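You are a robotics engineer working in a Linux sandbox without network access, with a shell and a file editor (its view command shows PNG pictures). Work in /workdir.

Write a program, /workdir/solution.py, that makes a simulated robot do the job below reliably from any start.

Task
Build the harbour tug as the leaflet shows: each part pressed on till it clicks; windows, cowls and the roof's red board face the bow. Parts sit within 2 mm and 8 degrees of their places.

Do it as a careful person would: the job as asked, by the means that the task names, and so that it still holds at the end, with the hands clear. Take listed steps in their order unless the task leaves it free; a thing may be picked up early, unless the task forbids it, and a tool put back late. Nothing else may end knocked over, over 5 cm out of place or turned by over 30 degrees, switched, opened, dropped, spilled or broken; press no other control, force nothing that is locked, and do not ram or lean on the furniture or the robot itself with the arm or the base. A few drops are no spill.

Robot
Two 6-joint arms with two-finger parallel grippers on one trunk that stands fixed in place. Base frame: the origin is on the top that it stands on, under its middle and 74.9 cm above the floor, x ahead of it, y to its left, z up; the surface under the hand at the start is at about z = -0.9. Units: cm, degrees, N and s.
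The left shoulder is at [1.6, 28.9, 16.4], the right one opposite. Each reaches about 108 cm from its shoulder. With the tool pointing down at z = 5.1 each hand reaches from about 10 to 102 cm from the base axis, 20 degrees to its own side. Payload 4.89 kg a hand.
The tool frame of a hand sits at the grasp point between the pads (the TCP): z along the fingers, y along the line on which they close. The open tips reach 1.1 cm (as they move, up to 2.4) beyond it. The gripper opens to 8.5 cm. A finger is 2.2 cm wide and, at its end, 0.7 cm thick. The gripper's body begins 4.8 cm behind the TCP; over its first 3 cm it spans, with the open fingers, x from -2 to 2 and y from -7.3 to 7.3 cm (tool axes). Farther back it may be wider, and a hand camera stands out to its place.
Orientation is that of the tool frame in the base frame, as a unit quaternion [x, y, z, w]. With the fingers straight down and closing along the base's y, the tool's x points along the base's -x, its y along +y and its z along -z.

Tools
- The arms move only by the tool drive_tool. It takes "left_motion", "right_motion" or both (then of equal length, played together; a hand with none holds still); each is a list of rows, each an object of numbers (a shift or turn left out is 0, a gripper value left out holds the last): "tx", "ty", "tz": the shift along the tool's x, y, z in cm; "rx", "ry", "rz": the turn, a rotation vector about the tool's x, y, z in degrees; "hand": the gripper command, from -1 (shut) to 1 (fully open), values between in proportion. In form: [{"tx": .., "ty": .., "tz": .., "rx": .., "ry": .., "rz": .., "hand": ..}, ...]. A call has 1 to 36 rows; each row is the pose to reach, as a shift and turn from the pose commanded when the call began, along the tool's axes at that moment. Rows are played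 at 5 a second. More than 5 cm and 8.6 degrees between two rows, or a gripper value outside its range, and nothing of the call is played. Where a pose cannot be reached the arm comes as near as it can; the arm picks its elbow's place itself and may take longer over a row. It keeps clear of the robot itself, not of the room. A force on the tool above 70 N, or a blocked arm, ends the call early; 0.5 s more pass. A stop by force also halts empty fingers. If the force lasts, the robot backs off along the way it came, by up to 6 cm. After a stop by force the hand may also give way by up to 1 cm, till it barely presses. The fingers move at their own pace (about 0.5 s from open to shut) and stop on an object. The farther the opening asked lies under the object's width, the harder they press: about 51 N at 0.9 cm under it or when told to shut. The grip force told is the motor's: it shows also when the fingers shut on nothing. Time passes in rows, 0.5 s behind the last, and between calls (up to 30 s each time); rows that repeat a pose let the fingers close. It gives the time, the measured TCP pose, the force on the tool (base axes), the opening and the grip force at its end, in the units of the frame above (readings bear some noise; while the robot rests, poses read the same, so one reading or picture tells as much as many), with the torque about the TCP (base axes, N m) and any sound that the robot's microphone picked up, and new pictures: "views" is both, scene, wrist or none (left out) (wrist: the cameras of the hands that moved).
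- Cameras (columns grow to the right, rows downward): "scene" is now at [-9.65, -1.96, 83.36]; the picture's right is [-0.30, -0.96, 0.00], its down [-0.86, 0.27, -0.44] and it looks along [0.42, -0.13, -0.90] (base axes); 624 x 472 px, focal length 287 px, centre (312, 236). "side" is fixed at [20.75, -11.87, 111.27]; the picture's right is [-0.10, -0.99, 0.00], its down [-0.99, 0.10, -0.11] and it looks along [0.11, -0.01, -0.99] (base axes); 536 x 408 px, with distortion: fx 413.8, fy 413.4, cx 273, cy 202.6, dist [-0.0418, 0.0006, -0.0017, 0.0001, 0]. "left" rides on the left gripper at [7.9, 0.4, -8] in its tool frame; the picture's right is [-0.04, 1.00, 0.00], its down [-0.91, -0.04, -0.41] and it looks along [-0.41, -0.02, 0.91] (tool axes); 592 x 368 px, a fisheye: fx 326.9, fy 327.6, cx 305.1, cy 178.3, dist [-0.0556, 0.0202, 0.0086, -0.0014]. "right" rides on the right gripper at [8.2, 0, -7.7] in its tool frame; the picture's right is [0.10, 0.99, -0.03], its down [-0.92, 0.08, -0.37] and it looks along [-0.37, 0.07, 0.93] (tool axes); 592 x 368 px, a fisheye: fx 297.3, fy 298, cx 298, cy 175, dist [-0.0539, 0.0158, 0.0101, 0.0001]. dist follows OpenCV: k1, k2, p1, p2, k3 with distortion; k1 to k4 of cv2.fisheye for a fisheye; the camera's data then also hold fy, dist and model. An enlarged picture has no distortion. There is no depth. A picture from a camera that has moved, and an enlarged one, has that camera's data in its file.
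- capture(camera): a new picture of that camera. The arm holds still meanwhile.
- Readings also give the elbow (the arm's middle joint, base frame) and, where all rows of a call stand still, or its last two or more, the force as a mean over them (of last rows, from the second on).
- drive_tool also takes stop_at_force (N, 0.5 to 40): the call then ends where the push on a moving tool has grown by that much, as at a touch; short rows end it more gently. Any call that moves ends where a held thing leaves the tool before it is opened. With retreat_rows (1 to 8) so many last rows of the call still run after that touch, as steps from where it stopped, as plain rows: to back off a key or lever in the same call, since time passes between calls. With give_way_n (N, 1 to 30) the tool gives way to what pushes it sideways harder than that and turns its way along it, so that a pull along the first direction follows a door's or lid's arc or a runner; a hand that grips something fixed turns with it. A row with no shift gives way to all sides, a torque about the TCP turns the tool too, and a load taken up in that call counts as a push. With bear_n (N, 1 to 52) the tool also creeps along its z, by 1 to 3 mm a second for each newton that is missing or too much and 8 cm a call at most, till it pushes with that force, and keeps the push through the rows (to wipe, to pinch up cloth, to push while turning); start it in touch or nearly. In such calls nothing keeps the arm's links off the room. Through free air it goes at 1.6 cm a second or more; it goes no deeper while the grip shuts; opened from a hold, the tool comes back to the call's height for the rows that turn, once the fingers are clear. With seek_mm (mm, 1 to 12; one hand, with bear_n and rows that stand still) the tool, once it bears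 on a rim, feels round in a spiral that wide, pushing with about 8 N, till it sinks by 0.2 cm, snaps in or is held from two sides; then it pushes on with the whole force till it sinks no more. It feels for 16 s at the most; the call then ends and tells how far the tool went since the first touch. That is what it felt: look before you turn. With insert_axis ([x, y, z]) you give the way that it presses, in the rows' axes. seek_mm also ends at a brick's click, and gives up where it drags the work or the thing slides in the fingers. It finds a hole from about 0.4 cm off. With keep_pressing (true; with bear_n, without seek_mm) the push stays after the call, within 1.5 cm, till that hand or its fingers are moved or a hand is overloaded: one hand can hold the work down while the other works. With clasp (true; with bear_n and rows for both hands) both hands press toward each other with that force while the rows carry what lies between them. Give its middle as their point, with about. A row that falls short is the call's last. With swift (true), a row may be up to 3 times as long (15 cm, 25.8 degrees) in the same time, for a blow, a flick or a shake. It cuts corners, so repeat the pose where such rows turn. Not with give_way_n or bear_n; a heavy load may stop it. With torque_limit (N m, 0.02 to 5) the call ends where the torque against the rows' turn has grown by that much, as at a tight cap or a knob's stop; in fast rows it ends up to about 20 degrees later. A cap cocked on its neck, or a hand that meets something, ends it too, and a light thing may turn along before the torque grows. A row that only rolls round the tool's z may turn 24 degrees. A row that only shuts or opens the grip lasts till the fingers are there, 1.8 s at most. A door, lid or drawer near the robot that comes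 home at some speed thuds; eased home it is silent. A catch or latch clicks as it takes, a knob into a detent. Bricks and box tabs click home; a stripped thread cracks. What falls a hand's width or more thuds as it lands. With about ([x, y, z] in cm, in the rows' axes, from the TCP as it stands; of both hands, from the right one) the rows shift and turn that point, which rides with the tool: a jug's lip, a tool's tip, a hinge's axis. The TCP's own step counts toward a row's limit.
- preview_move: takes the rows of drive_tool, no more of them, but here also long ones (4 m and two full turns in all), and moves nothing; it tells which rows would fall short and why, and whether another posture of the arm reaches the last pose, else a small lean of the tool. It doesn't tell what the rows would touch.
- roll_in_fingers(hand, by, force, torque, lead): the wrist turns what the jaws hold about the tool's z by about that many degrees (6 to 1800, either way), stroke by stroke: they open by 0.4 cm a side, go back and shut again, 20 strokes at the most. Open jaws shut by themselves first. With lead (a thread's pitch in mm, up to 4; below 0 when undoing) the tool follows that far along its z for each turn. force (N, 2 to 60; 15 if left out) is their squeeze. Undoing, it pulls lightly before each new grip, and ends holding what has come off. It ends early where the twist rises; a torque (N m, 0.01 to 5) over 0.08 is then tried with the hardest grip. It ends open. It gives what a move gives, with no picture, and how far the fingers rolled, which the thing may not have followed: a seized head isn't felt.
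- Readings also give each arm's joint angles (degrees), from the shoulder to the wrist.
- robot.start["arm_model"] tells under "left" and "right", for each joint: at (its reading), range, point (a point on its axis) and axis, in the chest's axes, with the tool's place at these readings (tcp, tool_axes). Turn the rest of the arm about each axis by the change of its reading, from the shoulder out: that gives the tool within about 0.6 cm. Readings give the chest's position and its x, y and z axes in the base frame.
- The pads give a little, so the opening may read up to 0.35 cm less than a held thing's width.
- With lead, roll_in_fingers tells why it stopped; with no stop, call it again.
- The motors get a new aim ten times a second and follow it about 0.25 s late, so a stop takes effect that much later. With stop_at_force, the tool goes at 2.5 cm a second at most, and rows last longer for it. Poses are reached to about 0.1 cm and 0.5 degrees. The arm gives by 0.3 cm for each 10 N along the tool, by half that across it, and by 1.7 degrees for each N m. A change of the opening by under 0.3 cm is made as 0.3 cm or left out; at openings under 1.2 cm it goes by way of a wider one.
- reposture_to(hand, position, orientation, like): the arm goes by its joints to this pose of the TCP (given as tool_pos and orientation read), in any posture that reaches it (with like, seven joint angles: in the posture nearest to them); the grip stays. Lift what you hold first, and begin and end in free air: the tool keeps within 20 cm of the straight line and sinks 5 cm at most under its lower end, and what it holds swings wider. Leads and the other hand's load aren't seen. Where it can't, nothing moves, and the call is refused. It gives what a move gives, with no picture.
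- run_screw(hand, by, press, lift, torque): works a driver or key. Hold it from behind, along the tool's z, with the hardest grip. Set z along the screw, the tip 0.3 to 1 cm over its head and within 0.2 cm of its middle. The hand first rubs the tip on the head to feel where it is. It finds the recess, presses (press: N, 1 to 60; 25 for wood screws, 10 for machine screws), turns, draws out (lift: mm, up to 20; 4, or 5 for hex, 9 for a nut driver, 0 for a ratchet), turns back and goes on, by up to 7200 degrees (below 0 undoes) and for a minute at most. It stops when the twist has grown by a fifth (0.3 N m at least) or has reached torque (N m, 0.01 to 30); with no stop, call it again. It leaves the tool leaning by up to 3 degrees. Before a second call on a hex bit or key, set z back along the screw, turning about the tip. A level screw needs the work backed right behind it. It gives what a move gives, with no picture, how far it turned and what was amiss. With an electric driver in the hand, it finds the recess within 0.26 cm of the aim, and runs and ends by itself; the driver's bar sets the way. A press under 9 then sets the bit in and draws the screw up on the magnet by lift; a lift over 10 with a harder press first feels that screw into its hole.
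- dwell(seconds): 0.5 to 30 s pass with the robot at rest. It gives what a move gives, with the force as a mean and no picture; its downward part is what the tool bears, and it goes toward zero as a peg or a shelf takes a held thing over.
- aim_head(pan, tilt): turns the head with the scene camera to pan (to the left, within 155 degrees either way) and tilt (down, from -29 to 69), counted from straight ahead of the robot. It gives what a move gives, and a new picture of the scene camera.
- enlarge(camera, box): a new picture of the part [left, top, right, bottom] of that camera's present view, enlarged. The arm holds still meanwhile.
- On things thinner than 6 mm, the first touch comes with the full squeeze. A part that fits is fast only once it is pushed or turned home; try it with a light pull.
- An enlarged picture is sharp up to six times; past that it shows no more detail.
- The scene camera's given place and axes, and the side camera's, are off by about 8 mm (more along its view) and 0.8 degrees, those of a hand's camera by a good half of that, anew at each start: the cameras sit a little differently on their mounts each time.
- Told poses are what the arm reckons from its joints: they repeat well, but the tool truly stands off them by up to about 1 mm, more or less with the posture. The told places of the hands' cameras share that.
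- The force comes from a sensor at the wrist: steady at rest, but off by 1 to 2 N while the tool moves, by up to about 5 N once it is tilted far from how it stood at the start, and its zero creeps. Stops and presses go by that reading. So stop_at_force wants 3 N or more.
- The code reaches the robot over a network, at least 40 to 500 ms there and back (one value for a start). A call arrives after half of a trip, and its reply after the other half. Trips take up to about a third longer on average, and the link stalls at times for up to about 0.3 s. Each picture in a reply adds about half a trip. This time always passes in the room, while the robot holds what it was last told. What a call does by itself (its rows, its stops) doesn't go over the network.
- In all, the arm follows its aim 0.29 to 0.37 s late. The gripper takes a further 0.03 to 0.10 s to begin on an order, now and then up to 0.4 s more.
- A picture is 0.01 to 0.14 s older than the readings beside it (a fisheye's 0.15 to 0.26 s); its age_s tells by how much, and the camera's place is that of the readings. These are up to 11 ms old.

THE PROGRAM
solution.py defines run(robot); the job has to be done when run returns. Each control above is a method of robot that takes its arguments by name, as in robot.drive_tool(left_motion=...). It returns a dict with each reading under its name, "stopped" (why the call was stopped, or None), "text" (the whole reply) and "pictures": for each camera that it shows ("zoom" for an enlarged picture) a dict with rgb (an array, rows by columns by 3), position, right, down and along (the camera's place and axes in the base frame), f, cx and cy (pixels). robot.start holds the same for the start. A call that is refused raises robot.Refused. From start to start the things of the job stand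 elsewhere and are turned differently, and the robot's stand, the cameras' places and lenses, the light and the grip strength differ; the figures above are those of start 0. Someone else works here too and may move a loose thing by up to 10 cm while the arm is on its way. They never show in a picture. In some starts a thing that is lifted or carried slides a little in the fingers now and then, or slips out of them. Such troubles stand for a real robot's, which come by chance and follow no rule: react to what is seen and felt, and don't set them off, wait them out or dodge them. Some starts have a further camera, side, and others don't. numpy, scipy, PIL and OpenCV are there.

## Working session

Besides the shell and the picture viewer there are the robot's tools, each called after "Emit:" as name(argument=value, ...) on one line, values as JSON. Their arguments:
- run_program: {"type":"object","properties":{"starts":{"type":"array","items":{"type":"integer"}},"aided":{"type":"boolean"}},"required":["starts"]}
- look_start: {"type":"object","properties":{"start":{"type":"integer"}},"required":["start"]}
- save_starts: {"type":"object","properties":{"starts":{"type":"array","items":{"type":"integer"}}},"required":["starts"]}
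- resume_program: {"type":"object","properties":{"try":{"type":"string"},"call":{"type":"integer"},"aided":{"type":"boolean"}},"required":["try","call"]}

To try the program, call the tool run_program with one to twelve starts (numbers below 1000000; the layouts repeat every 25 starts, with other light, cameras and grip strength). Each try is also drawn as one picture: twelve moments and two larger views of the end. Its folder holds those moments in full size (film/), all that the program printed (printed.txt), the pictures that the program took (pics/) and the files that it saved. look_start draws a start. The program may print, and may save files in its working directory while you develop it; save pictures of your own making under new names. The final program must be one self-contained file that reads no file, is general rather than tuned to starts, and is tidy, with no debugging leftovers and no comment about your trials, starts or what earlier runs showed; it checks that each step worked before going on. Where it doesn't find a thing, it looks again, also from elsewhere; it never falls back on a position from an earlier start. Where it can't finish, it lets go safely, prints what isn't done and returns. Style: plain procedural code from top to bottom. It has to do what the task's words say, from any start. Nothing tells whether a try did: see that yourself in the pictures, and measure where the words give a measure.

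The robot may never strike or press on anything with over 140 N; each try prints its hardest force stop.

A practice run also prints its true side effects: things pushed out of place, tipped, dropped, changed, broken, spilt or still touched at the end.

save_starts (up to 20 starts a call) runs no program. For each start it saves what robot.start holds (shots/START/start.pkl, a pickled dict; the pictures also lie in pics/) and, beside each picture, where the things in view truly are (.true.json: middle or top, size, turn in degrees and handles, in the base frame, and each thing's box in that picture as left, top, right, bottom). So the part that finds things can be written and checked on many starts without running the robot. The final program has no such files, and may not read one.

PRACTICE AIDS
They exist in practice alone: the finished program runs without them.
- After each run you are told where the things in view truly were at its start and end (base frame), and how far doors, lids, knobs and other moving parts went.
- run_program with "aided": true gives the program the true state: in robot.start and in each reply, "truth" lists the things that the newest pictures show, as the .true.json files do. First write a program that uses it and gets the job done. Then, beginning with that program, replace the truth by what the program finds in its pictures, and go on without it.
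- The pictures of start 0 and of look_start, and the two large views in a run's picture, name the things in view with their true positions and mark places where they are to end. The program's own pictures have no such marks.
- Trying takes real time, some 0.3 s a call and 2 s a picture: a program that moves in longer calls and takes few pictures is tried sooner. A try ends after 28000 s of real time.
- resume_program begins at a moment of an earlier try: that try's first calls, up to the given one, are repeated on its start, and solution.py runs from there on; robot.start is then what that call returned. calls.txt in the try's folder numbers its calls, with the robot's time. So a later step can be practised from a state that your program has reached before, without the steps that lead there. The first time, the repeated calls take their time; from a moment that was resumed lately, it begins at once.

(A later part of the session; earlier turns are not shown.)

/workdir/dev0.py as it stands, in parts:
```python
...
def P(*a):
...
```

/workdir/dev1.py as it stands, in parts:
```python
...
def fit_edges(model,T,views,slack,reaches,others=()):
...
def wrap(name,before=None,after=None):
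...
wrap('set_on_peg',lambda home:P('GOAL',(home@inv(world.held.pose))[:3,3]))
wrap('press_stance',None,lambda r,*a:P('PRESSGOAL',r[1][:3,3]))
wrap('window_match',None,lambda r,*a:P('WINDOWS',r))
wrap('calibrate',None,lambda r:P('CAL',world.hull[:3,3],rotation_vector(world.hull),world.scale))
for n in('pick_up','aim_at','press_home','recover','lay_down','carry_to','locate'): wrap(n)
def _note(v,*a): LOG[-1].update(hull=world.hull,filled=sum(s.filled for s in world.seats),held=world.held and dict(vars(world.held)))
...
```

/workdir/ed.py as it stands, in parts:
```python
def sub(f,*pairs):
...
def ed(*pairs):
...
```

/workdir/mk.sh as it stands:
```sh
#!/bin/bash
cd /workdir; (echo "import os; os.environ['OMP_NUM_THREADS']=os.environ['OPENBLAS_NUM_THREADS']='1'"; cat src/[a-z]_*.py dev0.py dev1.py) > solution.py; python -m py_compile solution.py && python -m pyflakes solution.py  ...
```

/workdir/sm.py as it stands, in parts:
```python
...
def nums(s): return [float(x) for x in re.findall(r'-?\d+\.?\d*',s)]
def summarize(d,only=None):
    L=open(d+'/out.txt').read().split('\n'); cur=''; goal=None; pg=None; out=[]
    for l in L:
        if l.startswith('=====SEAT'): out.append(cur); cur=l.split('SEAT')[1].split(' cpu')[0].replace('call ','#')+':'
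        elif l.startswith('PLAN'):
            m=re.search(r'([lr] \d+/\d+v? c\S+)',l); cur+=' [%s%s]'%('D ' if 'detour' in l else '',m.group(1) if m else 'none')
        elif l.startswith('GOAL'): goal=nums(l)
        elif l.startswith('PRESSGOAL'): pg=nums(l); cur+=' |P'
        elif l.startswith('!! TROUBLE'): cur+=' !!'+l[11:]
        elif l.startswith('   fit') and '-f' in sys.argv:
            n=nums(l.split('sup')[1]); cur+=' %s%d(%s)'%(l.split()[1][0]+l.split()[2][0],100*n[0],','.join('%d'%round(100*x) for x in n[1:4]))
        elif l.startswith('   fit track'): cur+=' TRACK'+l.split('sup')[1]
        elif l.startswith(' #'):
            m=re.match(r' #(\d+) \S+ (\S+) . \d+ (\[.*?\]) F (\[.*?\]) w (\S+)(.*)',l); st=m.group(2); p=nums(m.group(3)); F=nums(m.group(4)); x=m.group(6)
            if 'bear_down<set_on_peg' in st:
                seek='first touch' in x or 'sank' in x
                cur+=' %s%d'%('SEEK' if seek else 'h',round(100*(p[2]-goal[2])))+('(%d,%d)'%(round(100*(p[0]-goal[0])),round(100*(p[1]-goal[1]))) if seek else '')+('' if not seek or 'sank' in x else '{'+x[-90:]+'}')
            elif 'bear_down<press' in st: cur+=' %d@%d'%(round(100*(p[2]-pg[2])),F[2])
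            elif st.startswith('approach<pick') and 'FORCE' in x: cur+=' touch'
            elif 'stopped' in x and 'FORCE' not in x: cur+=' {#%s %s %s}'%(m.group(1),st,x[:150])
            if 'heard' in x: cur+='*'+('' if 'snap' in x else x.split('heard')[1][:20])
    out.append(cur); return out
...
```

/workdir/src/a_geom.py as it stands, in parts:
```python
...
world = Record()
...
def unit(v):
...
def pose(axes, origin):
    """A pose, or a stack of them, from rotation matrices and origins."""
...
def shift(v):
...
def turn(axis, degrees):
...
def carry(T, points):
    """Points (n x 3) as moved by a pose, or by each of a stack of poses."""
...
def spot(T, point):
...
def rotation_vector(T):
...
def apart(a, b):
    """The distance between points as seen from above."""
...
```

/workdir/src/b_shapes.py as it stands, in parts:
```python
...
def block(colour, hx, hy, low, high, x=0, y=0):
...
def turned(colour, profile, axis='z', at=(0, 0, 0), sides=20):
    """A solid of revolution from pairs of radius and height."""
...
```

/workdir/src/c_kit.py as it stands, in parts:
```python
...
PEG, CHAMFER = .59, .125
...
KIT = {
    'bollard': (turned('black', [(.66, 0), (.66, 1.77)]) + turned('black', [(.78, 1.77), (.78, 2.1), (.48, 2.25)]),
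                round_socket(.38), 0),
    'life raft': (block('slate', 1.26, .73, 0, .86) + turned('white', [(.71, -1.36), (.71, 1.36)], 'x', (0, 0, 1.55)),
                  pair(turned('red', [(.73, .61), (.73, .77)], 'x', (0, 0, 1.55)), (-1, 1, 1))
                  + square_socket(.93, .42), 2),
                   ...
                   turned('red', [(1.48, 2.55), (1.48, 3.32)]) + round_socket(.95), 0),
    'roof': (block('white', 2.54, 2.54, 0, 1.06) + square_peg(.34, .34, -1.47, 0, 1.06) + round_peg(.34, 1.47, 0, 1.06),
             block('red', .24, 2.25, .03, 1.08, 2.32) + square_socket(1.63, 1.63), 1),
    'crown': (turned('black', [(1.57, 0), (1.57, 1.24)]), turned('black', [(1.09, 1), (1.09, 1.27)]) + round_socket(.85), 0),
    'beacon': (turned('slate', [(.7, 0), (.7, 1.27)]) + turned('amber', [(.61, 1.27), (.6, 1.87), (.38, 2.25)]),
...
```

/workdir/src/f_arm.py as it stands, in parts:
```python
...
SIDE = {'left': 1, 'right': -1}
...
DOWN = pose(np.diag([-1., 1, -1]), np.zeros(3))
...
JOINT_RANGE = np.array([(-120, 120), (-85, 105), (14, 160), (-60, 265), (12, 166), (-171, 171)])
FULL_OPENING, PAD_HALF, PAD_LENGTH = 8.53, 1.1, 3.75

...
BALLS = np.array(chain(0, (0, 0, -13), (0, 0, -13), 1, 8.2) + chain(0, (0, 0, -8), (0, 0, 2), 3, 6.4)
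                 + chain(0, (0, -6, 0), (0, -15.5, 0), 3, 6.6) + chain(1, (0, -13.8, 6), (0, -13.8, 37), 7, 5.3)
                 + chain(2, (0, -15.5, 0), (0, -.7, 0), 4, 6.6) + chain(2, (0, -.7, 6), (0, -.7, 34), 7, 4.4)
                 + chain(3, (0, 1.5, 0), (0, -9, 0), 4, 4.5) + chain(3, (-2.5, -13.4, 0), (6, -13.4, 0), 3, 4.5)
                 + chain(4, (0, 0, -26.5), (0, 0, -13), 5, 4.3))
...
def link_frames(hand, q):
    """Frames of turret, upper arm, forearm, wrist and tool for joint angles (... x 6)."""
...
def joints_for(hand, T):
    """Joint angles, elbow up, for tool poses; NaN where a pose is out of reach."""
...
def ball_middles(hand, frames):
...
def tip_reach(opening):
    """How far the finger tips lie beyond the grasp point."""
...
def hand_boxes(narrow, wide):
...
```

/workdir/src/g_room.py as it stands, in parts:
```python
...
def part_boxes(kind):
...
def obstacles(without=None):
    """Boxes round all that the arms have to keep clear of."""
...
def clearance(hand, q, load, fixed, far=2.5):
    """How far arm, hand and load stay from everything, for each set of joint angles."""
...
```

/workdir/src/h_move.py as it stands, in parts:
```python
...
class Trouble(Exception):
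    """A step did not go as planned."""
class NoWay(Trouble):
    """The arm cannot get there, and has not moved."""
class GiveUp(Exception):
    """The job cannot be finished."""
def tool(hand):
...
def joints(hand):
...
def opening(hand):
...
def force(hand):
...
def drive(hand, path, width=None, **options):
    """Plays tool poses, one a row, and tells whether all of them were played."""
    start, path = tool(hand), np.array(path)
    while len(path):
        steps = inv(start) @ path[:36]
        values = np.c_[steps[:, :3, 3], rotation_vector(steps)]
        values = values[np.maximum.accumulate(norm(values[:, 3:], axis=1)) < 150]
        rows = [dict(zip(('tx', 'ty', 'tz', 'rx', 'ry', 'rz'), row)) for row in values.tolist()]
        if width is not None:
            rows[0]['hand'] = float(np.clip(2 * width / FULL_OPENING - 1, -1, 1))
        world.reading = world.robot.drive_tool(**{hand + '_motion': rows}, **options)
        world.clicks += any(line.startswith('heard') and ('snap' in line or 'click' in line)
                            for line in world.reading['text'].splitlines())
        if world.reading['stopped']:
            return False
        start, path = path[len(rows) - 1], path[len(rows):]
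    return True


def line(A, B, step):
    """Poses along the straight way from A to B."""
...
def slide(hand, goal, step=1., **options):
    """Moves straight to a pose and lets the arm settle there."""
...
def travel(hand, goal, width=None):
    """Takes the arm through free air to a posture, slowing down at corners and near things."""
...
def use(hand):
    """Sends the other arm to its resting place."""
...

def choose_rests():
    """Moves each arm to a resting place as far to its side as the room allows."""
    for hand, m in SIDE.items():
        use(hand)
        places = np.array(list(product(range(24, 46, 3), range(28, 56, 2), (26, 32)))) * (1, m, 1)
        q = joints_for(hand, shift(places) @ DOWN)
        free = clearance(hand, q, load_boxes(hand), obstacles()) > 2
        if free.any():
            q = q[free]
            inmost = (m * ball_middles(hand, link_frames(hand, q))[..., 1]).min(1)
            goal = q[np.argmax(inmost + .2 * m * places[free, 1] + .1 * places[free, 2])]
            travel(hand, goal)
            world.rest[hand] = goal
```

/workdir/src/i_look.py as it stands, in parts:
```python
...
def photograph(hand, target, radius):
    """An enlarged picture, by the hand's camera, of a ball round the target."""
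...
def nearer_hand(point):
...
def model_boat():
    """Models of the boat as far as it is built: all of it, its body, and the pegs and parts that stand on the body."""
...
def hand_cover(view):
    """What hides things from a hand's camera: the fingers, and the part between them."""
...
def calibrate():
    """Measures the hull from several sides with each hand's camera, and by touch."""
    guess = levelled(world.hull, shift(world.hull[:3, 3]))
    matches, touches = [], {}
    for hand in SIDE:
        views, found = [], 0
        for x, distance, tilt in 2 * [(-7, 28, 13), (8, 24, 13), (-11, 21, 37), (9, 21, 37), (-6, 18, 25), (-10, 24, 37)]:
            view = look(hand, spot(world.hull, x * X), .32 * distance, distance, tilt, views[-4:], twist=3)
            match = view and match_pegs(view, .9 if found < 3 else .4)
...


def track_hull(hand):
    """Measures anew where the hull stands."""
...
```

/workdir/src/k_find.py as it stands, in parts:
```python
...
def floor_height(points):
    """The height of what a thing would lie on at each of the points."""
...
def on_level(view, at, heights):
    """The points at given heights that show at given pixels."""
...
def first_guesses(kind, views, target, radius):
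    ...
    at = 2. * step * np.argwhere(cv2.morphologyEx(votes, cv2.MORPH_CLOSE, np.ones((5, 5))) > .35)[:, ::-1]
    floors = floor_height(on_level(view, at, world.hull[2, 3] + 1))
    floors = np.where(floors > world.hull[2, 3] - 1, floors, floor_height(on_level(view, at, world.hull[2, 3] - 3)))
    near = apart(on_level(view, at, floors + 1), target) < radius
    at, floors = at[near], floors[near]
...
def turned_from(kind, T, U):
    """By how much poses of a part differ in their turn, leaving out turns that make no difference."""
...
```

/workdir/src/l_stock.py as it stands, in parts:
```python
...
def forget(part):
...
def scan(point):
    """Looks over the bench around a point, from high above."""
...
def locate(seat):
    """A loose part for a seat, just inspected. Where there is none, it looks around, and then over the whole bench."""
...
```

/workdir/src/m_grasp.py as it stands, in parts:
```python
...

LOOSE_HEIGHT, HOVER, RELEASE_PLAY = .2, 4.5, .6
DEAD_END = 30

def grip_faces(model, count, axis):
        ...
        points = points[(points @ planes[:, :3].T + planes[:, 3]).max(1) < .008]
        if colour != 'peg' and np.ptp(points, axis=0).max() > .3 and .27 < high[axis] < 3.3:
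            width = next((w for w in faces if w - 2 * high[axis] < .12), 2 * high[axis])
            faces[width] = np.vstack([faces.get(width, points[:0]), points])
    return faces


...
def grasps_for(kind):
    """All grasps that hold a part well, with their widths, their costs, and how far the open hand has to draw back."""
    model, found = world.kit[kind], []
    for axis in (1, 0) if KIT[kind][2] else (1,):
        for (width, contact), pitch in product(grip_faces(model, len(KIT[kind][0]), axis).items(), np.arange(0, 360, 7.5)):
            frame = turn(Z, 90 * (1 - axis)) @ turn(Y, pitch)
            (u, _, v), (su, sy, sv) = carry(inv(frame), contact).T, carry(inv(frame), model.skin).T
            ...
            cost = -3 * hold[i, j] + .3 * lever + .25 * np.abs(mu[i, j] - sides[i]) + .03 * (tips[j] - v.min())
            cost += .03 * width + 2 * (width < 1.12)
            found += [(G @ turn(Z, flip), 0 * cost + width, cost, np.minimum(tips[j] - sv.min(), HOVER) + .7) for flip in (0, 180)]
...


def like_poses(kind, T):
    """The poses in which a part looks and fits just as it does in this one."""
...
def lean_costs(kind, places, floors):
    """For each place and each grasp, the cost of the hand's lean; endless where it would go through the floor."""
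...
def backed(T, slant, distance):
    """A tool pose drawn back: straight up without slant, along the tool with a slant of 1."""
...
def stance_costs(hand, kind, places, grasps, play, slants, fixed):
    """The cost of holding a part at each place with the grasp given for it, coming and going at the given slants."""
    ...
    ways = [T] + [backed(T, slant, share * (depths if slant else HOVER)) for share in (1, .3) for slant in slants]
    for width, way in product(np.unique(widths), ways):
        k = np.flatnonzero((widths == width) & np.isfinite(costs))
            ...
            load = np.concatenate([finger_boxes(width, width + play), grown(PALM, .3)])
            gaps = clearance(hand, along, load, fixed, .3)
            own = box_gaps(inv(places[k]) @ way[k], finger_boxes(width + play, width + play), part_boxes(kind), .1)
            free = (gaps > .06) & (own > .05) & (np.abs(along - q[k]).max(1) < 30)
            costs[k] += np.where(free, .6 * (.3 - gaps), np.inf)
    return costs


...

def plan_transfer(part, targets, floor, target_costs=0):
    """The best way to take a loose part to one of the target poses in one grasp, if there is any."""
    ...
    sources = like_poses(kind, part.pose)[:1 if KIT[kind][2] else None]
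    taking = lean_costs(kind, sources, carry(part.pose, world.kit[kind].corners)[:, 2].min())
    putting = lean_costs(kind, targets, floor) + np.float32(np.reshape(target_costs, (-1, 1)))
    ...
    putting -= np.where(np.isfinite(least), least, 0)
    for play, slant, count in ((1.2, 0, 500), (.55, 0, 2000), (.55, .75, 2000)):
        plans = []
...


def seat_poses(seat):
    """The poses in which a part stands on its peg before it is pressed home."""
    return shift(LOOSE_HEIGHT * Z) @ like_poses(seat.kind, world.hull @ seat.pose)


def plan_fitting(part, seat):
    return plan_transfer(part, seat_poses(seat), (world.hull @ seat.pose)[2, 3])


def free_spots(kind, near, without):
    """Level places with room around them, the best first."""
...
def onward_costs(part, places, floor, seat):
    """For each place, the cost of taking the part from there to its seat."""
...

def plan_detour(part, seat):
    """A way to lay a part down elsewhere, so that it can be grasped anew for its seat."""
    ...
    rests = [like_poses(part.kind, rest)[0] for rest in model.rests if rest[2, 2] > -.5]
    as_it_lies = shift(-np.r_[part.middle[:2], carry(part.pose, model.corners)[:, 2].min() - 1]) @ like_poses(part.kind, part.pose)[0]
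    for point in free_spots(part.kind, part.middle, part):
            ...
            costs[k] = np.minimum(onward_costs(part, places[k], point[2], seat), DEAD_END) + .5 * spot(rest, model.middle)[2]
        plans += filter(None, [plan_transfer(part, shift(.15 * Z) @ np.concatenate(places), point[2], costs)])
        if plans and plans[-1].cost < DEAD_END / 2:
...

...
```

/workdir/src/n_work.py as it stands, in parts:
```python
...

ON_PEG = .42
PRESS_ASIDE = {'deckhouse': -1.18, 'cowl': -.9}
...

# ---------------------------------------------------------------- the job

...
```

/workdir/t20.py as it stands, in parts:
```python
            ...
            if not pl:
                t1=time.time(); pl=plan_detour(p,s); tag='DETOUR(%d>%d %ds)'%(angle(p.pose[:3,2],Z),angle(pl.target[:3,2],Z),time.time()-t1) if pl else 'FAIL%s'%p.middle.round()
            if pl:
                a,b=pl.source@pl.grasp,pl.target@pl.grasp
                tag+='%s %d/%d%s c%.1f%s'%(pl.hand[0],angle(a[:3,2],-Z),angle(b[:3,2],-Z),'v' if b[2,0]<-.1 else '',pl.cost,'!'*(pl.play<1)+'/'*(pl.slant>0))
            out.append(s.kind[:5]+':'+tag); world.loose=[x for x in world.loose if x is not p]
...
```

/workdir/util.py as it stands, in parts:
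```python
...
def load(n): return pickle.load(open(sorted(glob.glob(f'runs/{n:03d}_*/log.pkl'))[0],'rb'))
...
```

View /workdir/pics/b.png

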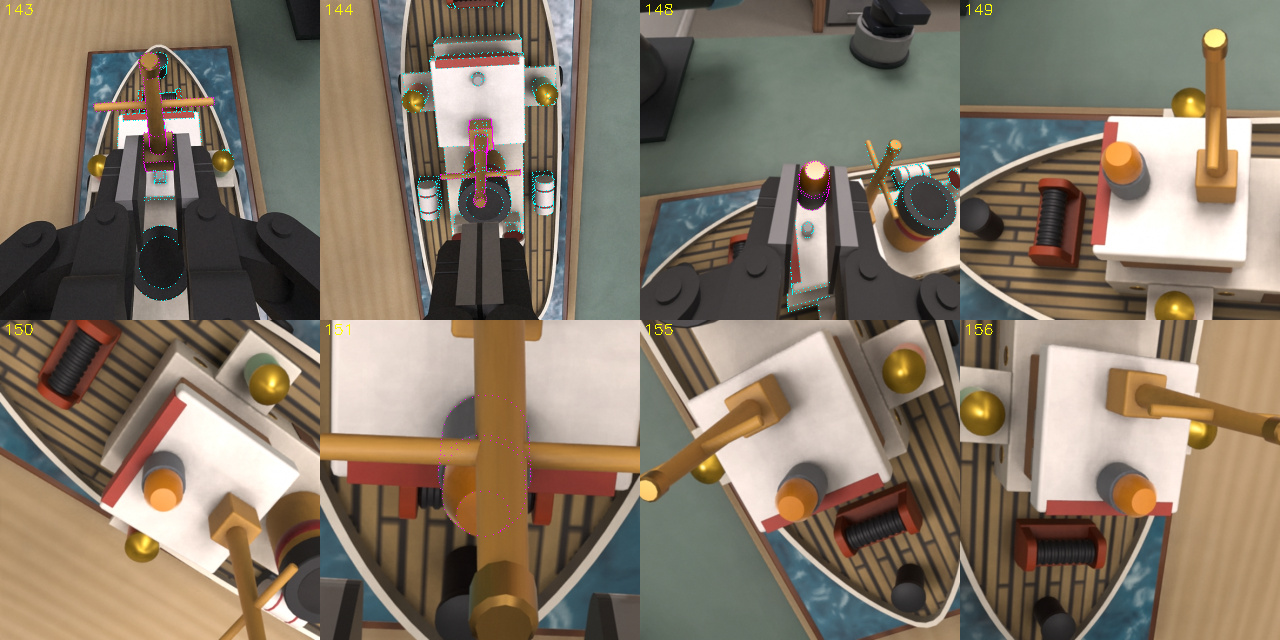

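View /workdir/pics/a.png

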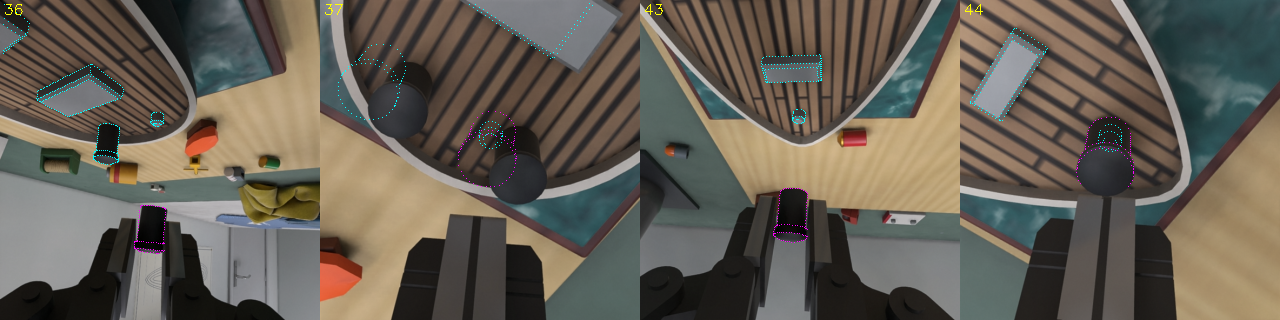

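```bash
cd /workdir && export OMP_NUM_THREADS=1 && python - <<'E'
import json,glob
from collections import defaultdict
import numpy as np
R=defaultdict(list)
for s in range(25):
    T={}
    for f in glob.glob(f'shots/{s}/pics/*.true.json'):
        for t in json.load(open(f))['things']: T[t['name']]=t
    if 'deckhouse' in T:
        k=T['deckhouse']['size'][0]/14.68
        for n,t in T.items(): R[n].append(np.array(t['size'])/k)
for n,v in R.items(): print(n,len(v),np.mean(v,0).round(3),np.std(v,0).round(3))
E
cat > /tmp/e.py <<'E'
import sys; sys.path.insert(0,'/workdir')
from ed import *
ed(
# sounds
("        world.clicks += any(","        if world.reading['stopped']"),'''        heard = ' '.join(line for line in world.reading['text'].splitlines() if line.startswith('heard'))
        world.clicks += heard.count('snap') + heard.count('click') - heard.count('pop')
''',
("def choose_rests(",None),'''def park(hand, shun=None):
    """Moves an arm to a resting place as far to its side as the room allows, and well clear of the air above a given point."""
    m = SIDE[hand]
    use(hand)
    places = np.array(list(product(range(18, 46, 3), range(20, 56, 2), (26, 32) if shun is None else (32, 44, 56)))) * (1, m, 1)
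    q = joints_for(hand, shift(places) @ DOWN)
    free = clearance(hand, q, hand_boxes(0, FULL_OPENING), obstacles()) > 2
    if free.any():
        middles = ball_middles(hand, link_frames(hand, q[free]))[:, 4:]
        merit = (m * middles[..., 1]).min(1) + .2 * m * places[free, 1] + .1 * places[free, 2]
        if shun is not None:
            column = shun + np.outer(range(0, 40, 5), (0, -.3 * m, 1))
            merit += 10 * (norm(middles[:, None] - column[:, None], axis=3) - BALLS[4:, 4]).min((1, 2))
        travel(hand, q[free][merit.argmax()])
        world.rest[hand] = q[free][merit.argmax()]


''',
("    floors = floor_height(on_level(view, at, world.hull[2, 3] + 1))","    near = apart(on_level"),'''    floors = floor_height(on_level(view, at, world.hull[2, 3] - 3))
    for level in world.hull[2, 3] + np.array([1, 3.7, 7.4]):
        under = floor_height(on_level(view, at, level))
        floors = np.where(np.abs(under + 1 - level) < 1.5, under, floors)
''',
# grasps
"LOOSE_HEIGHT, HOVER, RELEASE_PLAY = .2, 4.5, .6\nDEAD_END = 30","HOVER, RELEASE_PLAY, DEAD_END = 4.5, .6, 30",
("        if colour != 'peg' and np.ptp","    return faces"),'''        span = high[axis] * (1 if axis == 2 else 2)
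        if (colour != 'peg' or axis == 2) and np.ptp(points, axis=0).max() > .3 and .54 < span < 6.6:
            width = next((w for w in faces if w - span < .12), span)
            faces[width] = np.vstack([faces.get(width, points[:0]), points])
''',
"    for axis in (1, 0) if KIT[kind][2] else (1,):","    for axis in (1, 0, 2) if KIT[kind][2] else (1, 2):",
"            frame = turn(Z, 90 * (1 - axis)) @ turn(Y, pitch)","            frame = (turn(Z, 90), np.eye(4), shift(width / 2 * Z) @ turn(X, 90))[axis] @ turn(Y, pitch)",
"cost += .03 * width + 2 * (width < 1.12)","cost += .03 * width + 2 * (width < 1.12) + 2 * (axis == 2)",
"gaps = clearance(hand, along, load, fixed, .3)","gaps = clearance(hand, along, load, fixed, room)",
"costs[k] += np.where(free, .6 * (.3 - gaps), np.inf)","costs[k] += np.where(free, 2 * np.square(room - gaps), np.inf)",
"    for width, way in product(np.unique(widths), ways):","    room = .7 if places[0, 2, 3] > world.hull[2, 3] - .5 else .35\n    for width, way in product(np.unique(widths), ways):",
("def plan_transfer(","    taking = lean_costs(kind, sources"),'''def plan_transfer(part, targets, floor, target_costs=0, askew=False):
    """The best way to take a loose part to one of the target poses in one grasp, if there is any.

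    With askew, the jaws need not be square to the part, and turn it as they close.
    """
    kind, grasps, fixed = part.kind, grasps_for(part.kind), obstacles(part)
    sources = like_poses(kind, part.pose)[:1 if KIT[kind][2] else None]
    rounds = (1.2, 0, 600), (.55, 0, 2000), (.55, .75, 2000)
    if askew:
        leans = [turn(turn(Z, bearing)[:3, 0], 13) for bearing in range(0, 360, 60)] + [np.eye(4)]
        sources = shift(part.middle) @ np.concatenate(turn(Z, [[0], [-20], [20]]) @ np.array(leans)) @ shift(-part.middle) @ sources[0]
        rounds = (1.8, 0, 2500), (1.8, .75, 2500)
''',
"    for play, slant, count in ((1.2, 0, 500), (.55, 0, 2000), (.55, .75, 2000)):","    for play, slant, count in rounds:",
("def seat_poses(","def plan_fitting("),'''def seat_poses(seat):
    return like_poses(seat.kind, world.hull @ seat.pose)


''',
"def plan_detour(part, seat):","def plan_detour(part, seat, askew):",
"np.concatenate(places), point[2], costs)])","np.concatenate(places), point[2], costs, askew)])",
"    choose_rests()\n","    for hand in SIDE:\n        park(hand)\n",
)
E
python /tmp/e.py
```

```text
deckhouse 25 [14.68   9.788  3.329] [0.    0.035 0.031]
towing winch 25 [2.745 4.507 3.041] [0.03  0.032 0.027]
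engine hatch 25 [3.142 5.094 1.871] [0.027 0.031 0.024]
lifeboat 25 [2.102 5.872 2.26 ] [0.029 0.03  0.031]
anchor windlass 24 [1.973 3.43  2.454] [0.025 0.031 0.031]
wheelhouse 25 [4.313 4.313 3.329] [0.029 0.029 0.031]
wheelhouse roof 25 [5.094 5.094 1.672] [0.031 0.031 0.022]
signal mast 25 [1.271 3.531 8.127] [0.026 0.03  0.034]
roof beacon 25 [1.401 1.401 2.26 ] [0.031 0.031 0.031]
smokestack 25 [2.94  2.94  4.507] [0.028 0.028 0.032]
smokestack crown 25 [3.142 3.142 1.271] [0.027 0.027 0.026]
bollard 25 [1.571 1.531 2.26 ] [0.023 0.035 0.031]
life raft 25 [2.745 1.47  2.288] [0.03  0.024 0.025]
cowl ventilator 3 [1.276 1.478 3.796] [0.009 0.008 0.02 ]
```

```bash
cd /workdir && export OMP_NUM_THREADS=1 && sed -i 's/2\.69/2.74/g; s/0, 1\.06)/0, 1.08)/g' src/c_kit.py && cat > /tmp/e.py <<'E'
import sys; sys.path.insert(0,'/workdir')
from ed import *
ed("block('red', .24, 2.25, .03, 1.08, 2.32)","block('red', .24, 2.25, .03, 1.1, 2.32)",
"1.26, 1.1, 2.34, 2.74","1.26, 1.1, 2.36, 2.74",
"[(1.57, 0), (1.57, 1.24)]), turned('black', [(1.09, 1), (1.09, 1.27)])","[(1.57, 0), (1.57, 1.26)]), turned('black', [(1.09, 1), (1.09, 1.28)])",
("ON_PEG = .42","# ---------------------------------------------------------------- the job"),'''ON_PEG = .38
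PRESS_ASIDE = {'deckhouse': -1.18, 'cowl': -.9}
PROBES = sorted(((.13 * (i + j % 2 / 2), .113 * j, 0) for i, j in product(range(-4, 5), range(-3, 4))),
                key=lambda offset: np.hypot(offset[0], 1.5 * offset[1]))[:25]


def approach(hand, goal, slow):
    """Moves straight to a pose, the last stretch slowly, and tells whether nothing was touched on the way."""
    way = tool(hand)[:3, 3] - goal[:3, 3]
    near = shift(min(slow, norm(way)) * unit(way)) @ goal
    return drive(hand, [*line(tool(hand), near, .45), *line(near, goal, .12), goal], stop_at_force=4)


def bear_down(hand, newtons):
    """Pushes straight down with a force, until the hand sinks no more."""
    for _ in range(3):
        drive(hand, [tool(hand)] * 3, bear_n=float(np.clip(newtons, 1, 52)), insert_axis=(-tool(hand)[2, :3]).tolist())
        if force(hand)[2] > .85 * newtons - 1.5:
            break


def boat_cover(hull):
    return [(world.body_model, hull), (world.peg_model, hull)]


def sight_boat(view, cover):
    """The hull's pose as a close picture shows it, and the support for it."""
    return fit_edges(world.peg_model, world.hull, [view], (.12, .12, .04, 1e-4, 1e-4, .003), (.35, .13),
                     hand_cover(view) + cover + [(world.body_model, world.hull)])


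def let_go(slant=1):
    """Opens the fingers a little and draws back. The part is then loose where it was held."""
    held, T = world.held, tool(world.held.hand)
    part = Record(kind=held.kind, pose=T @ held.pose, middle=spot(T @ held.pose, world.kit[held.kind].middle),
                  belief=1, merit=0, checked=False)
    world.held = None
    world.loose.append(part)
    drive(held.hand, [T], max(held.width, opening(held.hand)) + RELEASE_PLAY)
    slide(held.hand, backed(T, slant, held.depth), .6)
    return part


def pick_up(part, plan):
    """Takes a last look at a part from just above, grasps it and lifts it."""
    hand, model = plan.hand, world.kit[part.kind]
    height = plan.depth if plan.slant else HOVER
    use(hand)
    travel(hand, joints_for(hand, backed(plan.source @ plan.grasp, plan.slant, height)), plan.width + plan.play)
    view = photograph(hand, part.middle, model.radius + 1)
    seen, support = fit_edges(model, part.pose, [view], (.15, .15, .04, .01, .01, .03), (.4, .2, .12),
                              hand_cover(view) + boat_cover(world.hull))
    if 0 < support < .42 or apart(spot(seen, model.middle), part.middle) > .6:
        raise Trouble(f'the {part.kind} is no longer where it was')
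    source = seen @ inv(part.pose) @ plan.source
    goal = source @ plan.grasp
    if not approach(hand, goal, .8):
        if norm(tool(hand)[:3, 3] - goal[:3, 3]) > .25:
            slide(hand, backed(goal, plan.slant, height))
            raise Trouble(f'something is in the way of grasping the {part.kind}')
        slide(hand, shift(.1 * Z) @ tool(hand))
    drive(hand, [tool(hand)] * 2, 0)
    off = (inv(tool(hand)) @ goal)[:3, 3] * (1, 0, 1)
    world.held = Record(hand=hand, kind=part.kind, pose=shift(off) @ inv(plan.grasp), width=plan.width, depth=plan.depth, source=source)
    forget(part)
    if not EMPTY < opening(hand) < plan.width + .9:
        let_go(plan.slant)
        raise Trouble(f'the fingers did not close on the {part.kind}')
    if not slide(hand, backed(goal, plan.slant, height), .6):
        raise Trouble(f'the {part.kind} could not be lifted')


def carry_to(places):
    """Takes the held part to just above that one of the places where it can best be let go, and gives that place."""
    held = world.held
    grasp = Record(pose=inv(held.pose), width=held.width, depth=held.depth)
    costs = stance_costs(held.hand, held.kind, shift(.15 * Z) @ places, grasp, RELEASE_PLAY, [0, 1], obstacles())
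    if not np.isfinite(costs.min()):
        raise NoWay(f'the {held.kind} cannot be set down there as it is held')
    place = places[costs.argmin()]
    travel(held.hand, joints_for(held.hand, shift(HOVER * Z) @ place @ grasp.pose))
    return place


def lay_down(place):
    """Lowers the held part until something touches, and lets it go."""
    hand, goal = world.held.hand, place @ inv(world.held.pose)
    travel(hand, joints_for(hand, shift(HOVER * Z) @ goal))
    corners = carry(place, world.kit[world.held.kind].corners)
    drop = (corners[:, 2] - floor_height(corners)).min()
    approach(hand, shift(-(drop + .2) * Z) @ goal, 1.2)
    slide(hand, shift(.08 * Z) @ tool(hand))
    let_go()


def check_grip(view):
    """Corrects where the held part is believed to sit between the fingers."""
    held, model = world.held, world.kit[world.held.kind]
    own, fingers = Record(**{**vars(view), 'pose': inv(view.tool) @ view.pose}), [(hand_cover(view)[0][0], np.eye(4))]
    kept, support = fit_edges(model, held.pose, [own], (.05, .02, .05, .01, .02, .01), (.2, .1), fingers)
    slid, slid_support = fit_edges(model, held.pose, [own], (.4, .02, .4, .01, .15, .01), (.9, .5, .2, .1), fingers)
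    if abs(opening(held.hand) + .1 - held.width) > .25 or max(support, slid_support) < .4:
        raise Trouble(f'the {held.kind} does not sit well between the fingers')
    if slid_support > max(support + .15, .55):
        held.pose = slid
    else:
        middle = spot(held.pose, model.middle)
        across = unit(np.cross(Y, middle - own.pose[:3, 3]))
        held.pose = shift(across * (across @ (spot(kept, model.middle) - middle))) @ held.pose


def aim_at(seat, home):
    """Takes the held part over its seat, looks at both, and gives the pose in which the part is home."""
    hand, radius = world.held.hand, max(world.kit[seat.kind].radius + 3, 7)
    travel(hand, joints_for(hand, shift(HOVER * Z) @ home @ inv(world.held.pose)))
    for has_tracked in (False, True):
        view = photograph(hand, home[:3, 3] + (HOVER / 2 + .5) * Z, radius)
        check_grip(view)
        hull, support = sight_boat(view, [])
        seen = hull @ inv(world.hull) @ home
        is_near = norm((seen - home)[:3, 3]) < .3
        if support > .45 and is_near or has_tracked:
            return seen if support > .6 and is_near else home
        track_hull(hand)
        home = carry_to(seat_poses(seat))


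def touch_down(hand, goal, start):
    """Lowers the held part from a height over its goal till it bears, and gives the height at which it does."""
    over = [shift(height * Z) @ goal for height in np.arange(PEG + .35, start + .01, .45)[::-1]]
    lift = shift(max(over[0][2, 3] - tool(hand)[2, 3], 0) * Z) @ tool(hand)
    if drive(hand, [lift, lift, *over, over[-1]], stop_at_force=8):
        unloaded = force(hand)[2]
        if not drive(hand, shift(np.outer(np.arange(PEG + .35, -.4, -.1), Z)) @ goal, stop_at_force=4):
            bear_down(hand, unloaded + 5)
        height = tool(hand)[2, 3] - goal[2, 3]
        if force(hand)[2] > unloaded + 2.5:
            bear_down(hand, unloaded + 1.5)
        if height > -.3:
            return height
    slide(hand, shift(HOVER * Z) @ goal, .6)
    raise Trouble(f'the peg for the {world.held.kind} is not where it seemed to be')


def set_on_peg(home):
    """Lowers the held part onto its peg. Where it lands on top of the peg, it is lifted and tried a little to the side."""
    hand, goal, heights = world.held.hand, home @ inv(world.held.pose), []
    closing = unit(goal[:3, 1] * (1, 1, 0))
    goals = shift(PROBES @ np.array([np.cross(closing, Z), closing, Z])) @ goal
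    for probe in goals:
        heights.append(touch_down(hand, probe, PEG + .35 if heights else HOVER))
        if heights[-1] < ON_PEG or np.ptp(heights) > .28:
            if heights[-1] > min(heights):
                touch_down(hand, goals[np.argmin(heights)], PEG + .35)
            return
    slide(hand, shift(HOVER * Z) @ goal, .6)
    raise Trouble(f'the {world.held.kind} did not go on its peg')


def hover_to_press(seat, first_hand, part=None):
    """Brings shut finger tips over the part on a seat. Gives the hand, and its pose when they touch the part at home."""
    model, aside = world.kit[seat.kind], PRESS_ASIDE.get(seat.kind, 0) * world.scale * X
    top = aside + model.skin[np.abs(model.skin - aside)[:, :2].max(1) < 1, 2].max() * Z
    home, stances = world.hull @ seat.pose, []
    T = home @ shift(top + tip_reach(0) * Z) @ turn(Z, np.arange(0, 360, 90 if KIT[seat.kind][2] else 30)) @ DOWN
    fixed = np.concatenate([obstacles(part), home @ part_boxes(seat.kind)])
    for hand in SIDE:
        gaps = np.min([clearance(hand, joints_for(hand, shift(up * Z) @ T), hand_boxes(0, 0), fixed, .4) for up in (.4, HOVER)], 0)
        costs = np.abs(joints_for(hand, T) - joints(hand)).max(1) / 100 - 10 * gaps + 2 * (hand != first_hand)
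        stances += [(cost, hand, U) for cost, U in zip(costs[gaps > .1], T[gaps > .1])]
    if not stances:
        raise NoWay(f'the {seat.kind} cannot be reached from above')
    _, hand, T = min(stances, key=lambda stance: stance[0])
    use(hand)
    travel(hand, joints_for(hand, shift(3 * Z) @ T), 0)
    return hand, T


def press_home(seat, hand, part=None):
    """Sees that a part stands on its peg, and presses on it, harder and harder, till all parts so far have clicked.

    Gives the height at which the part then stands over its seat.
    """
    model, due = world.kit[seat.kind], sum(other.filled or other is seat for other in world.seats)
    for has_tracked in (False, True):
        hand, T = hover_to_press(seat, hand, part)
        standing = shift(.15 * Z) @ world.hull @ seat.pose
        view = photograph(hand, spot(standing, model.middle), model.radius + 3)
        hull, support = sight_boat(view, [(model, standing)])
        moved = (hull @ inv(world.hull) @ standing - standing)[:3, 3] * (1, 1, 0)
        if support > .5 and norm(moved) < .15 or has_tracked:
            break
        track_hull(hand)
    seen, support = fit_edges(model, standing, [view], (.1, .1, .1, .05, .05, .03), (.3, .15), hand_cover(view) + boat_cover(world.hull))
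    if 0 < support < .42 or apart(seen[:3, 3], standing[:3, 3]) > .4:
        raise Trouble(f'the {seat.kind} does not stand on its peg')
    if not approach(hand, shift(-.4 * Z) @ T, 1.4):
        bear_down(hand, 4)
        for newtons in (16, 27, 38, 50):
            if world.clicks < due and tool(hand)[2, 3] - T[2, 3] < ON_PEG + .08:
                bear_down(hand, newtons)
        bear_down(hand, 4)
    height = tool(hand)[2, 3] - T[2, 3]
    slide(hand, shift(HOVER * Z) @ T)
    return height


def mend(hand):
    """Where a fitted part was heard to come loose, presses on all of them again, the latest first."""
    fitted = [seat for seat in world.seats if seat.filled]
    for seat in fitted[::-1]:
        if world.clicks < len(fitted):
            try:
                press_home(seat, hand)
            except Trouble:
                continue
    world.clicks = len(fitted)


def recover():
    """After a mishap, lays down what is still held, or looks for what was dropped."""
    held = world.held
    if not held:
        return
    drive(held.hand, [tool(held.hand)] * 3)
    if opening(held.hand) < EMPTY:
        world.held = None
        scan(tool(held.hand)[:3, 3] * (1, 1, 0))
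        return
    model = world.kit[held.kind]
    base = np.r_[spot(held.source, model.middle)[:2], carry(held.source, model.corners)[:, 2].min() - 1]
    places = [shift(point) @ turn(Z, yaw) @ shift(-base) @ held.source
              for point in free_spots(held.kind, base, None) for yaw in range(0, 360, 30)]
    lay_down(carry_to(np.array(places)))


def relay(part, seat):
    """Lays a part down in a better place and way. If need be, the arm beside it makes room for the other one."""
    near = nearer_hand(part.middle)
    plan = plan_detour(part, seat, False) or plan_detour(part, seat, True)
    is_cramped = not plan
    if is_cramped:
        park(near, part.middle)
        plan = plan_detour(part, seat, False) or plan_detour(part, seat, True)
    if plan:
        pick_up(part, plan)
        lay_down(plan.target)
    if is_cramped:
        park(near)
    if not plan:
        raise Trouble(f'there is no way to grasp the {seat.kind}')


def fit(part, seat, plan):
    """Takes a part to its seat and presses it on."""
    pick_up(part, plan)
    clicks = world.clicks
    set_on_peg(aim_at(seat, plan.target))
    part = let_go()
    height = press_home(seat, plan.hand, part)
    if not -.3 < height < (.25 if world.clicks > clicks else .08):
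        raise Trouble(f'the {seat.kind} is not home')
    forget(part)
    seat.filled = True
    model_boat()
    mend(plan.hand)


def fill(seat):
    """Fits a part to a seat. One that cannot be taken there in one grasp is first laid down in a better way."""
    for _ in range(9):
        try:
            recover()
            part = locate(seat)
            plan = plan_fitting(part, seat)
            if plan:
                return fit(part, seat, plan)
            relay(part, seat)
        except Trouble as trouble:
            print(f'Trying again: {trouble}.')
    raise GiveUp(f'the {seat.kind} could not be fitted')


''',
"FULL_OPENING, PAD_HALF, PAD_LENGTH = 8.53, 1.1, 3.75","EMPTY, FULL_OPENING, PAD_HALF, PAD_LENGTH = .15, 8.53, 1.1, 3.75",
)
sub('dev1.py',"wrap('press_stance',None","wrap('touch_down',None,lambda r,h,g,s:P('TOUCH',round(r,2),(tool(h)-g)[:2,3],g[:2,3]))\nwrap('park',None,lambda r,h,s=None:P('PARK',h,s,world.rest[h]))\nwrap('track_hull',lambda h:setattr(world,'h0',world.hull),lambda r,h:P('HULL',(world.hull-world.h0)[:2,3],rotation_vector(world.hull@inv(world.h0))[2].round(2)))\nwrap('hover_to_press',None","'pick_up','aim_at','press_home','recover'","'fit','relay','pick_up','aim_at','press_home','recover'")
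sub('sm.py',"        elif l.startswith('   fit track'): cur+=' TRACK'+l.split('sup')[1]","        elif l.startswith('HULL'): cur+=' TRACK'+l[4:]\n        elif l.startswith('PARK') and cur: cur+=' PARK'\n        elif l.startswith('TOUCH'): n=nums(l); cur+=' h%d'%round(100*n[0])+'(%d,%d)'%(round(100*(n[3]+n[1]-goal[0])),round(100*(n[4]+n[2]-goal[1])))*(abs(n[3]-goal[0])+abs(n[4]-goal[1])>.03 and n[0]<.42)",
("            if 'bear_down<set_on_peg' in st:","            elif 'bear_down<press'"),"            if 0: pass\n")
E
python /tmp/e.py; grep -n LOOSE_HEIGHT src/*; python - <<'E'
s=open('/workdir/t20.py').read()
s=s.replace("pl=plan_detour(p,s); tag=","pl=plan_detour(p,s,False) or plan_detour(p,s,True); tag=").replace("'!'*(pl.play<1)","'!'*(pl.play<1)+'~'*(pl.play>1.5)")
open('/workdir/t20.py','w').write(s)
E
./mk.sh; (python t20.py '[0,2]' > /tmp/o1 2>&1 &) ; python t20.py '[3,6]' > /tmp/o2 2>&1; sleep 10; cat /tmp/o1 /tmp/o2
```

```text
0 17 bolla:l 26/60 c1.7 | bolla:DETOUR(87>86 0s)l 50/60 c5.6 | bolla:r 48/37v c1.1 | life :DETOUR(90>89 1s)l 7/7v c-0.7 | life :l 37/52 c2.7 | windl:r 58/45v c1.9 | hatch:r 0/0 c-2.2 | winch:l 0/0 c-2.7 | lifeb:l 2/0 c-1.5 | deckh:l 0/0 c-2.7 | cowl:DETOUR(71>90 5s)l 18/38v c2.1~ | cowl:l 30/60 c1.9 | red l:r 50/37v c1.1 | green:r 44/45v c1.7 | wheel:r 0/0 c-2.7 | smoke:l 52/37v c-0.6 | roof:l 14/15 c-0.9 | crown:l 0/0 c-1.1 | mast:DETOUR(92>93 1s)l 10/10v c1.0 | beaco:r 14/75 c2.6!
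2 20 bolla:l 41/45v c0.9 | bolla:DETOUR(87>86 1s)r 20/18 c3.4 | bolla:r 49/37v c0.9 | life :DETOUR(90>89 1s)l 7/7 c1.1 | life :r 45/45v c0.7 | windl:DETOUR(125>125 6s)r 54/54 c32.7 | hatch:r 0/0 c-2.2 | winch:l 0/0 c-2.7 | lifeb:l 8/7v c-1.7 | deckh:r 0/0 c-2.8 | cowl:l 60/30v c1.6 | cowl:l 53/37v c2.0 | red l:l 51/37v c1.4 | wheel:r 0/0 c-2.7 | smoke:DETOUR(90>89 1s)l 0/0 c-2.0 | roof:r 0/0 c-1.8 | crown:l 7/7 c-0.5 | mast:DETOUR(92>93 1s)l 19/19v c0.5 | beaco:r 14/75 c3.3
3 15 bolla:l 43/45 c1.2 | bolla:DETOUR(88>86 0s)l 31/33 c2.9 | bolla:r 19/67 c1.3 | life :DETOUR(90>89 1s)l 14/15v c-0.0 | life :r 38/52 c0.2 | windl:r 42/60v c1.4 | hatch:l 0/0 c-1.7 | winch:r 0/0 c-2.7 | lifeb:l 24/0 c-1.3 | deckh:l 0/0 c-2.8 | cowl:DETOUR(89>89 3s)l 8/8 c31.8 | cowl:l 45/45v c1.9 | red l:r 13/74 c1.7 | green:DETOUR(88>89 0s)r 16/15 c1.1 | wheel:r 0/0 c-2.7 | smoke:l 37/52 c-0.7 | roof:l 5/7v c-1.5 | crown:l 29/29v c1.3 | mast:l 39/45 c1.5 | beaco:DETOUR(88>89 0s)r 1/0 c1.0
6 13 bolla:l 50/37v c1.2 | bolla:l 35/52 c2.0 | bolla:r 27/60 c1.9 | life :DETOUR(90>89 1s)r 0/0 c-1.1 | life :l 45/45v c2.9 | windl:DETOUR(102>89 1s)r 53/37v c6.8 | hatch:r 0/0 c-2.2 | winch:l 0/0 c-2.7 | lifeb:l 33/14v c-0.9 | deckh:r 0/0 c-2.8 | cowl:DETOUR(91>0 0s)l 46/44v c-0.9 | cowl:l 61/29v c2.2 | red l:DETOUR(88>89 0s)r 31/30 c2.8 | green:r 59/29v c1.2 | wheel:r 0/0 c-2.5 | smoke:l 55/37v c2.7!/ | roof:r 22/22v c0.0 | crown:l 24/0 c-0.1 | mast:l 55/37v c3.2 | beaco:DETOUR(91>89 0s)r 1/0 c1.1
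```

```bash
cd /workdir && export OMP_NUM_THREADS=1 && cat > /tmp/e.py <<'E'
import sys; sys.path.insert(0,'/workdir')
from ed import *
ed(("    as_it_lies = shift(","        plans += filter("),'''    bottom = np.r_[part.middle[:2], carry(part.pose, model.corners)[:, 2].min()]
    rests.append(shift(Z - bottom) @ like_poses(part.kind, part.pose)[0])
    doubts = .5 * spot(np.array(rests), model.middle)[:, 2:]
    doubts[-1] += 3
    for point in free_spots(part.kind, part.middle, part):
        places = shift(point) @ yaws @ np.array(rests)[:, None]
        costs = np.minimum([onward_costs(part, turns, point[2], seat) for turns in places], DEAD_END) + doubts
''',
("def fit(part, seat, plan):","# ---------------------------------------------------------------- the job"),'''def is_on_seat(part, seat):
    home = world.hull @ seat.pose
    return norm((part.pose - home)[:3, 3]) < .45 and turned_from(seat.kind, part.pose, home) < 10


def fill(seat):
    """Fits a part to a seat. One that cannot be taken there in one grasp is first laid down in a better way."""
    is_stuck, clicks = False, world.clicks
    for _ in range(9):
        try:
            recover()
            part = locate(seat)
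            hand = nearer_hand(part.middle)
            if is_stuck or not is_on_seat(part, seat):
                plan, is_stuck = plan_fitting(part, seat), False
                if not plan:
                    relay(part, seat)
                    continue
                pick_up(part, plan)
                set_on_peg(aim_at(seat, plan.target))
                part, hand = let_go(), plan.hand
            clicks = min(clicks, world.clicks)
            height = press_home(seat, hand, part)
            if not -.3 < height < (.3 if world.clicks > clicks else .06):
                is_stuck = True
                raise Trouble(f'the {seat.kind} has not gone home')
            forget(part)
            seat.filled = True
            model_boat()
            return mend(hand)
        except Trouble as trouble:
            print(f'Trying again: {trouble}.')
    raise GiveUp(f'the {seat.kind} could not be fitted')


''')
sub('dev1.py',"'fit','relay'","'relay'")
E
python /tmp/e.py; ./mk.sh; python t20.py '[3]' | tr '|' '\n' | grep DET
```

```text
 bolla:DETOUR(88>86 1s)l 31/33 c2.9 
 life :DETOUR(90>89 1s)l 14/15v c-0.0 
 cowl:DETOUR(89>89 0s)l 2/2 c2.7 
 green:DETOUR(88>89 1s)r 9/8v c1.1 
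 beaco:DETOUR(88>89 1s)r 1/0 c1.0
```

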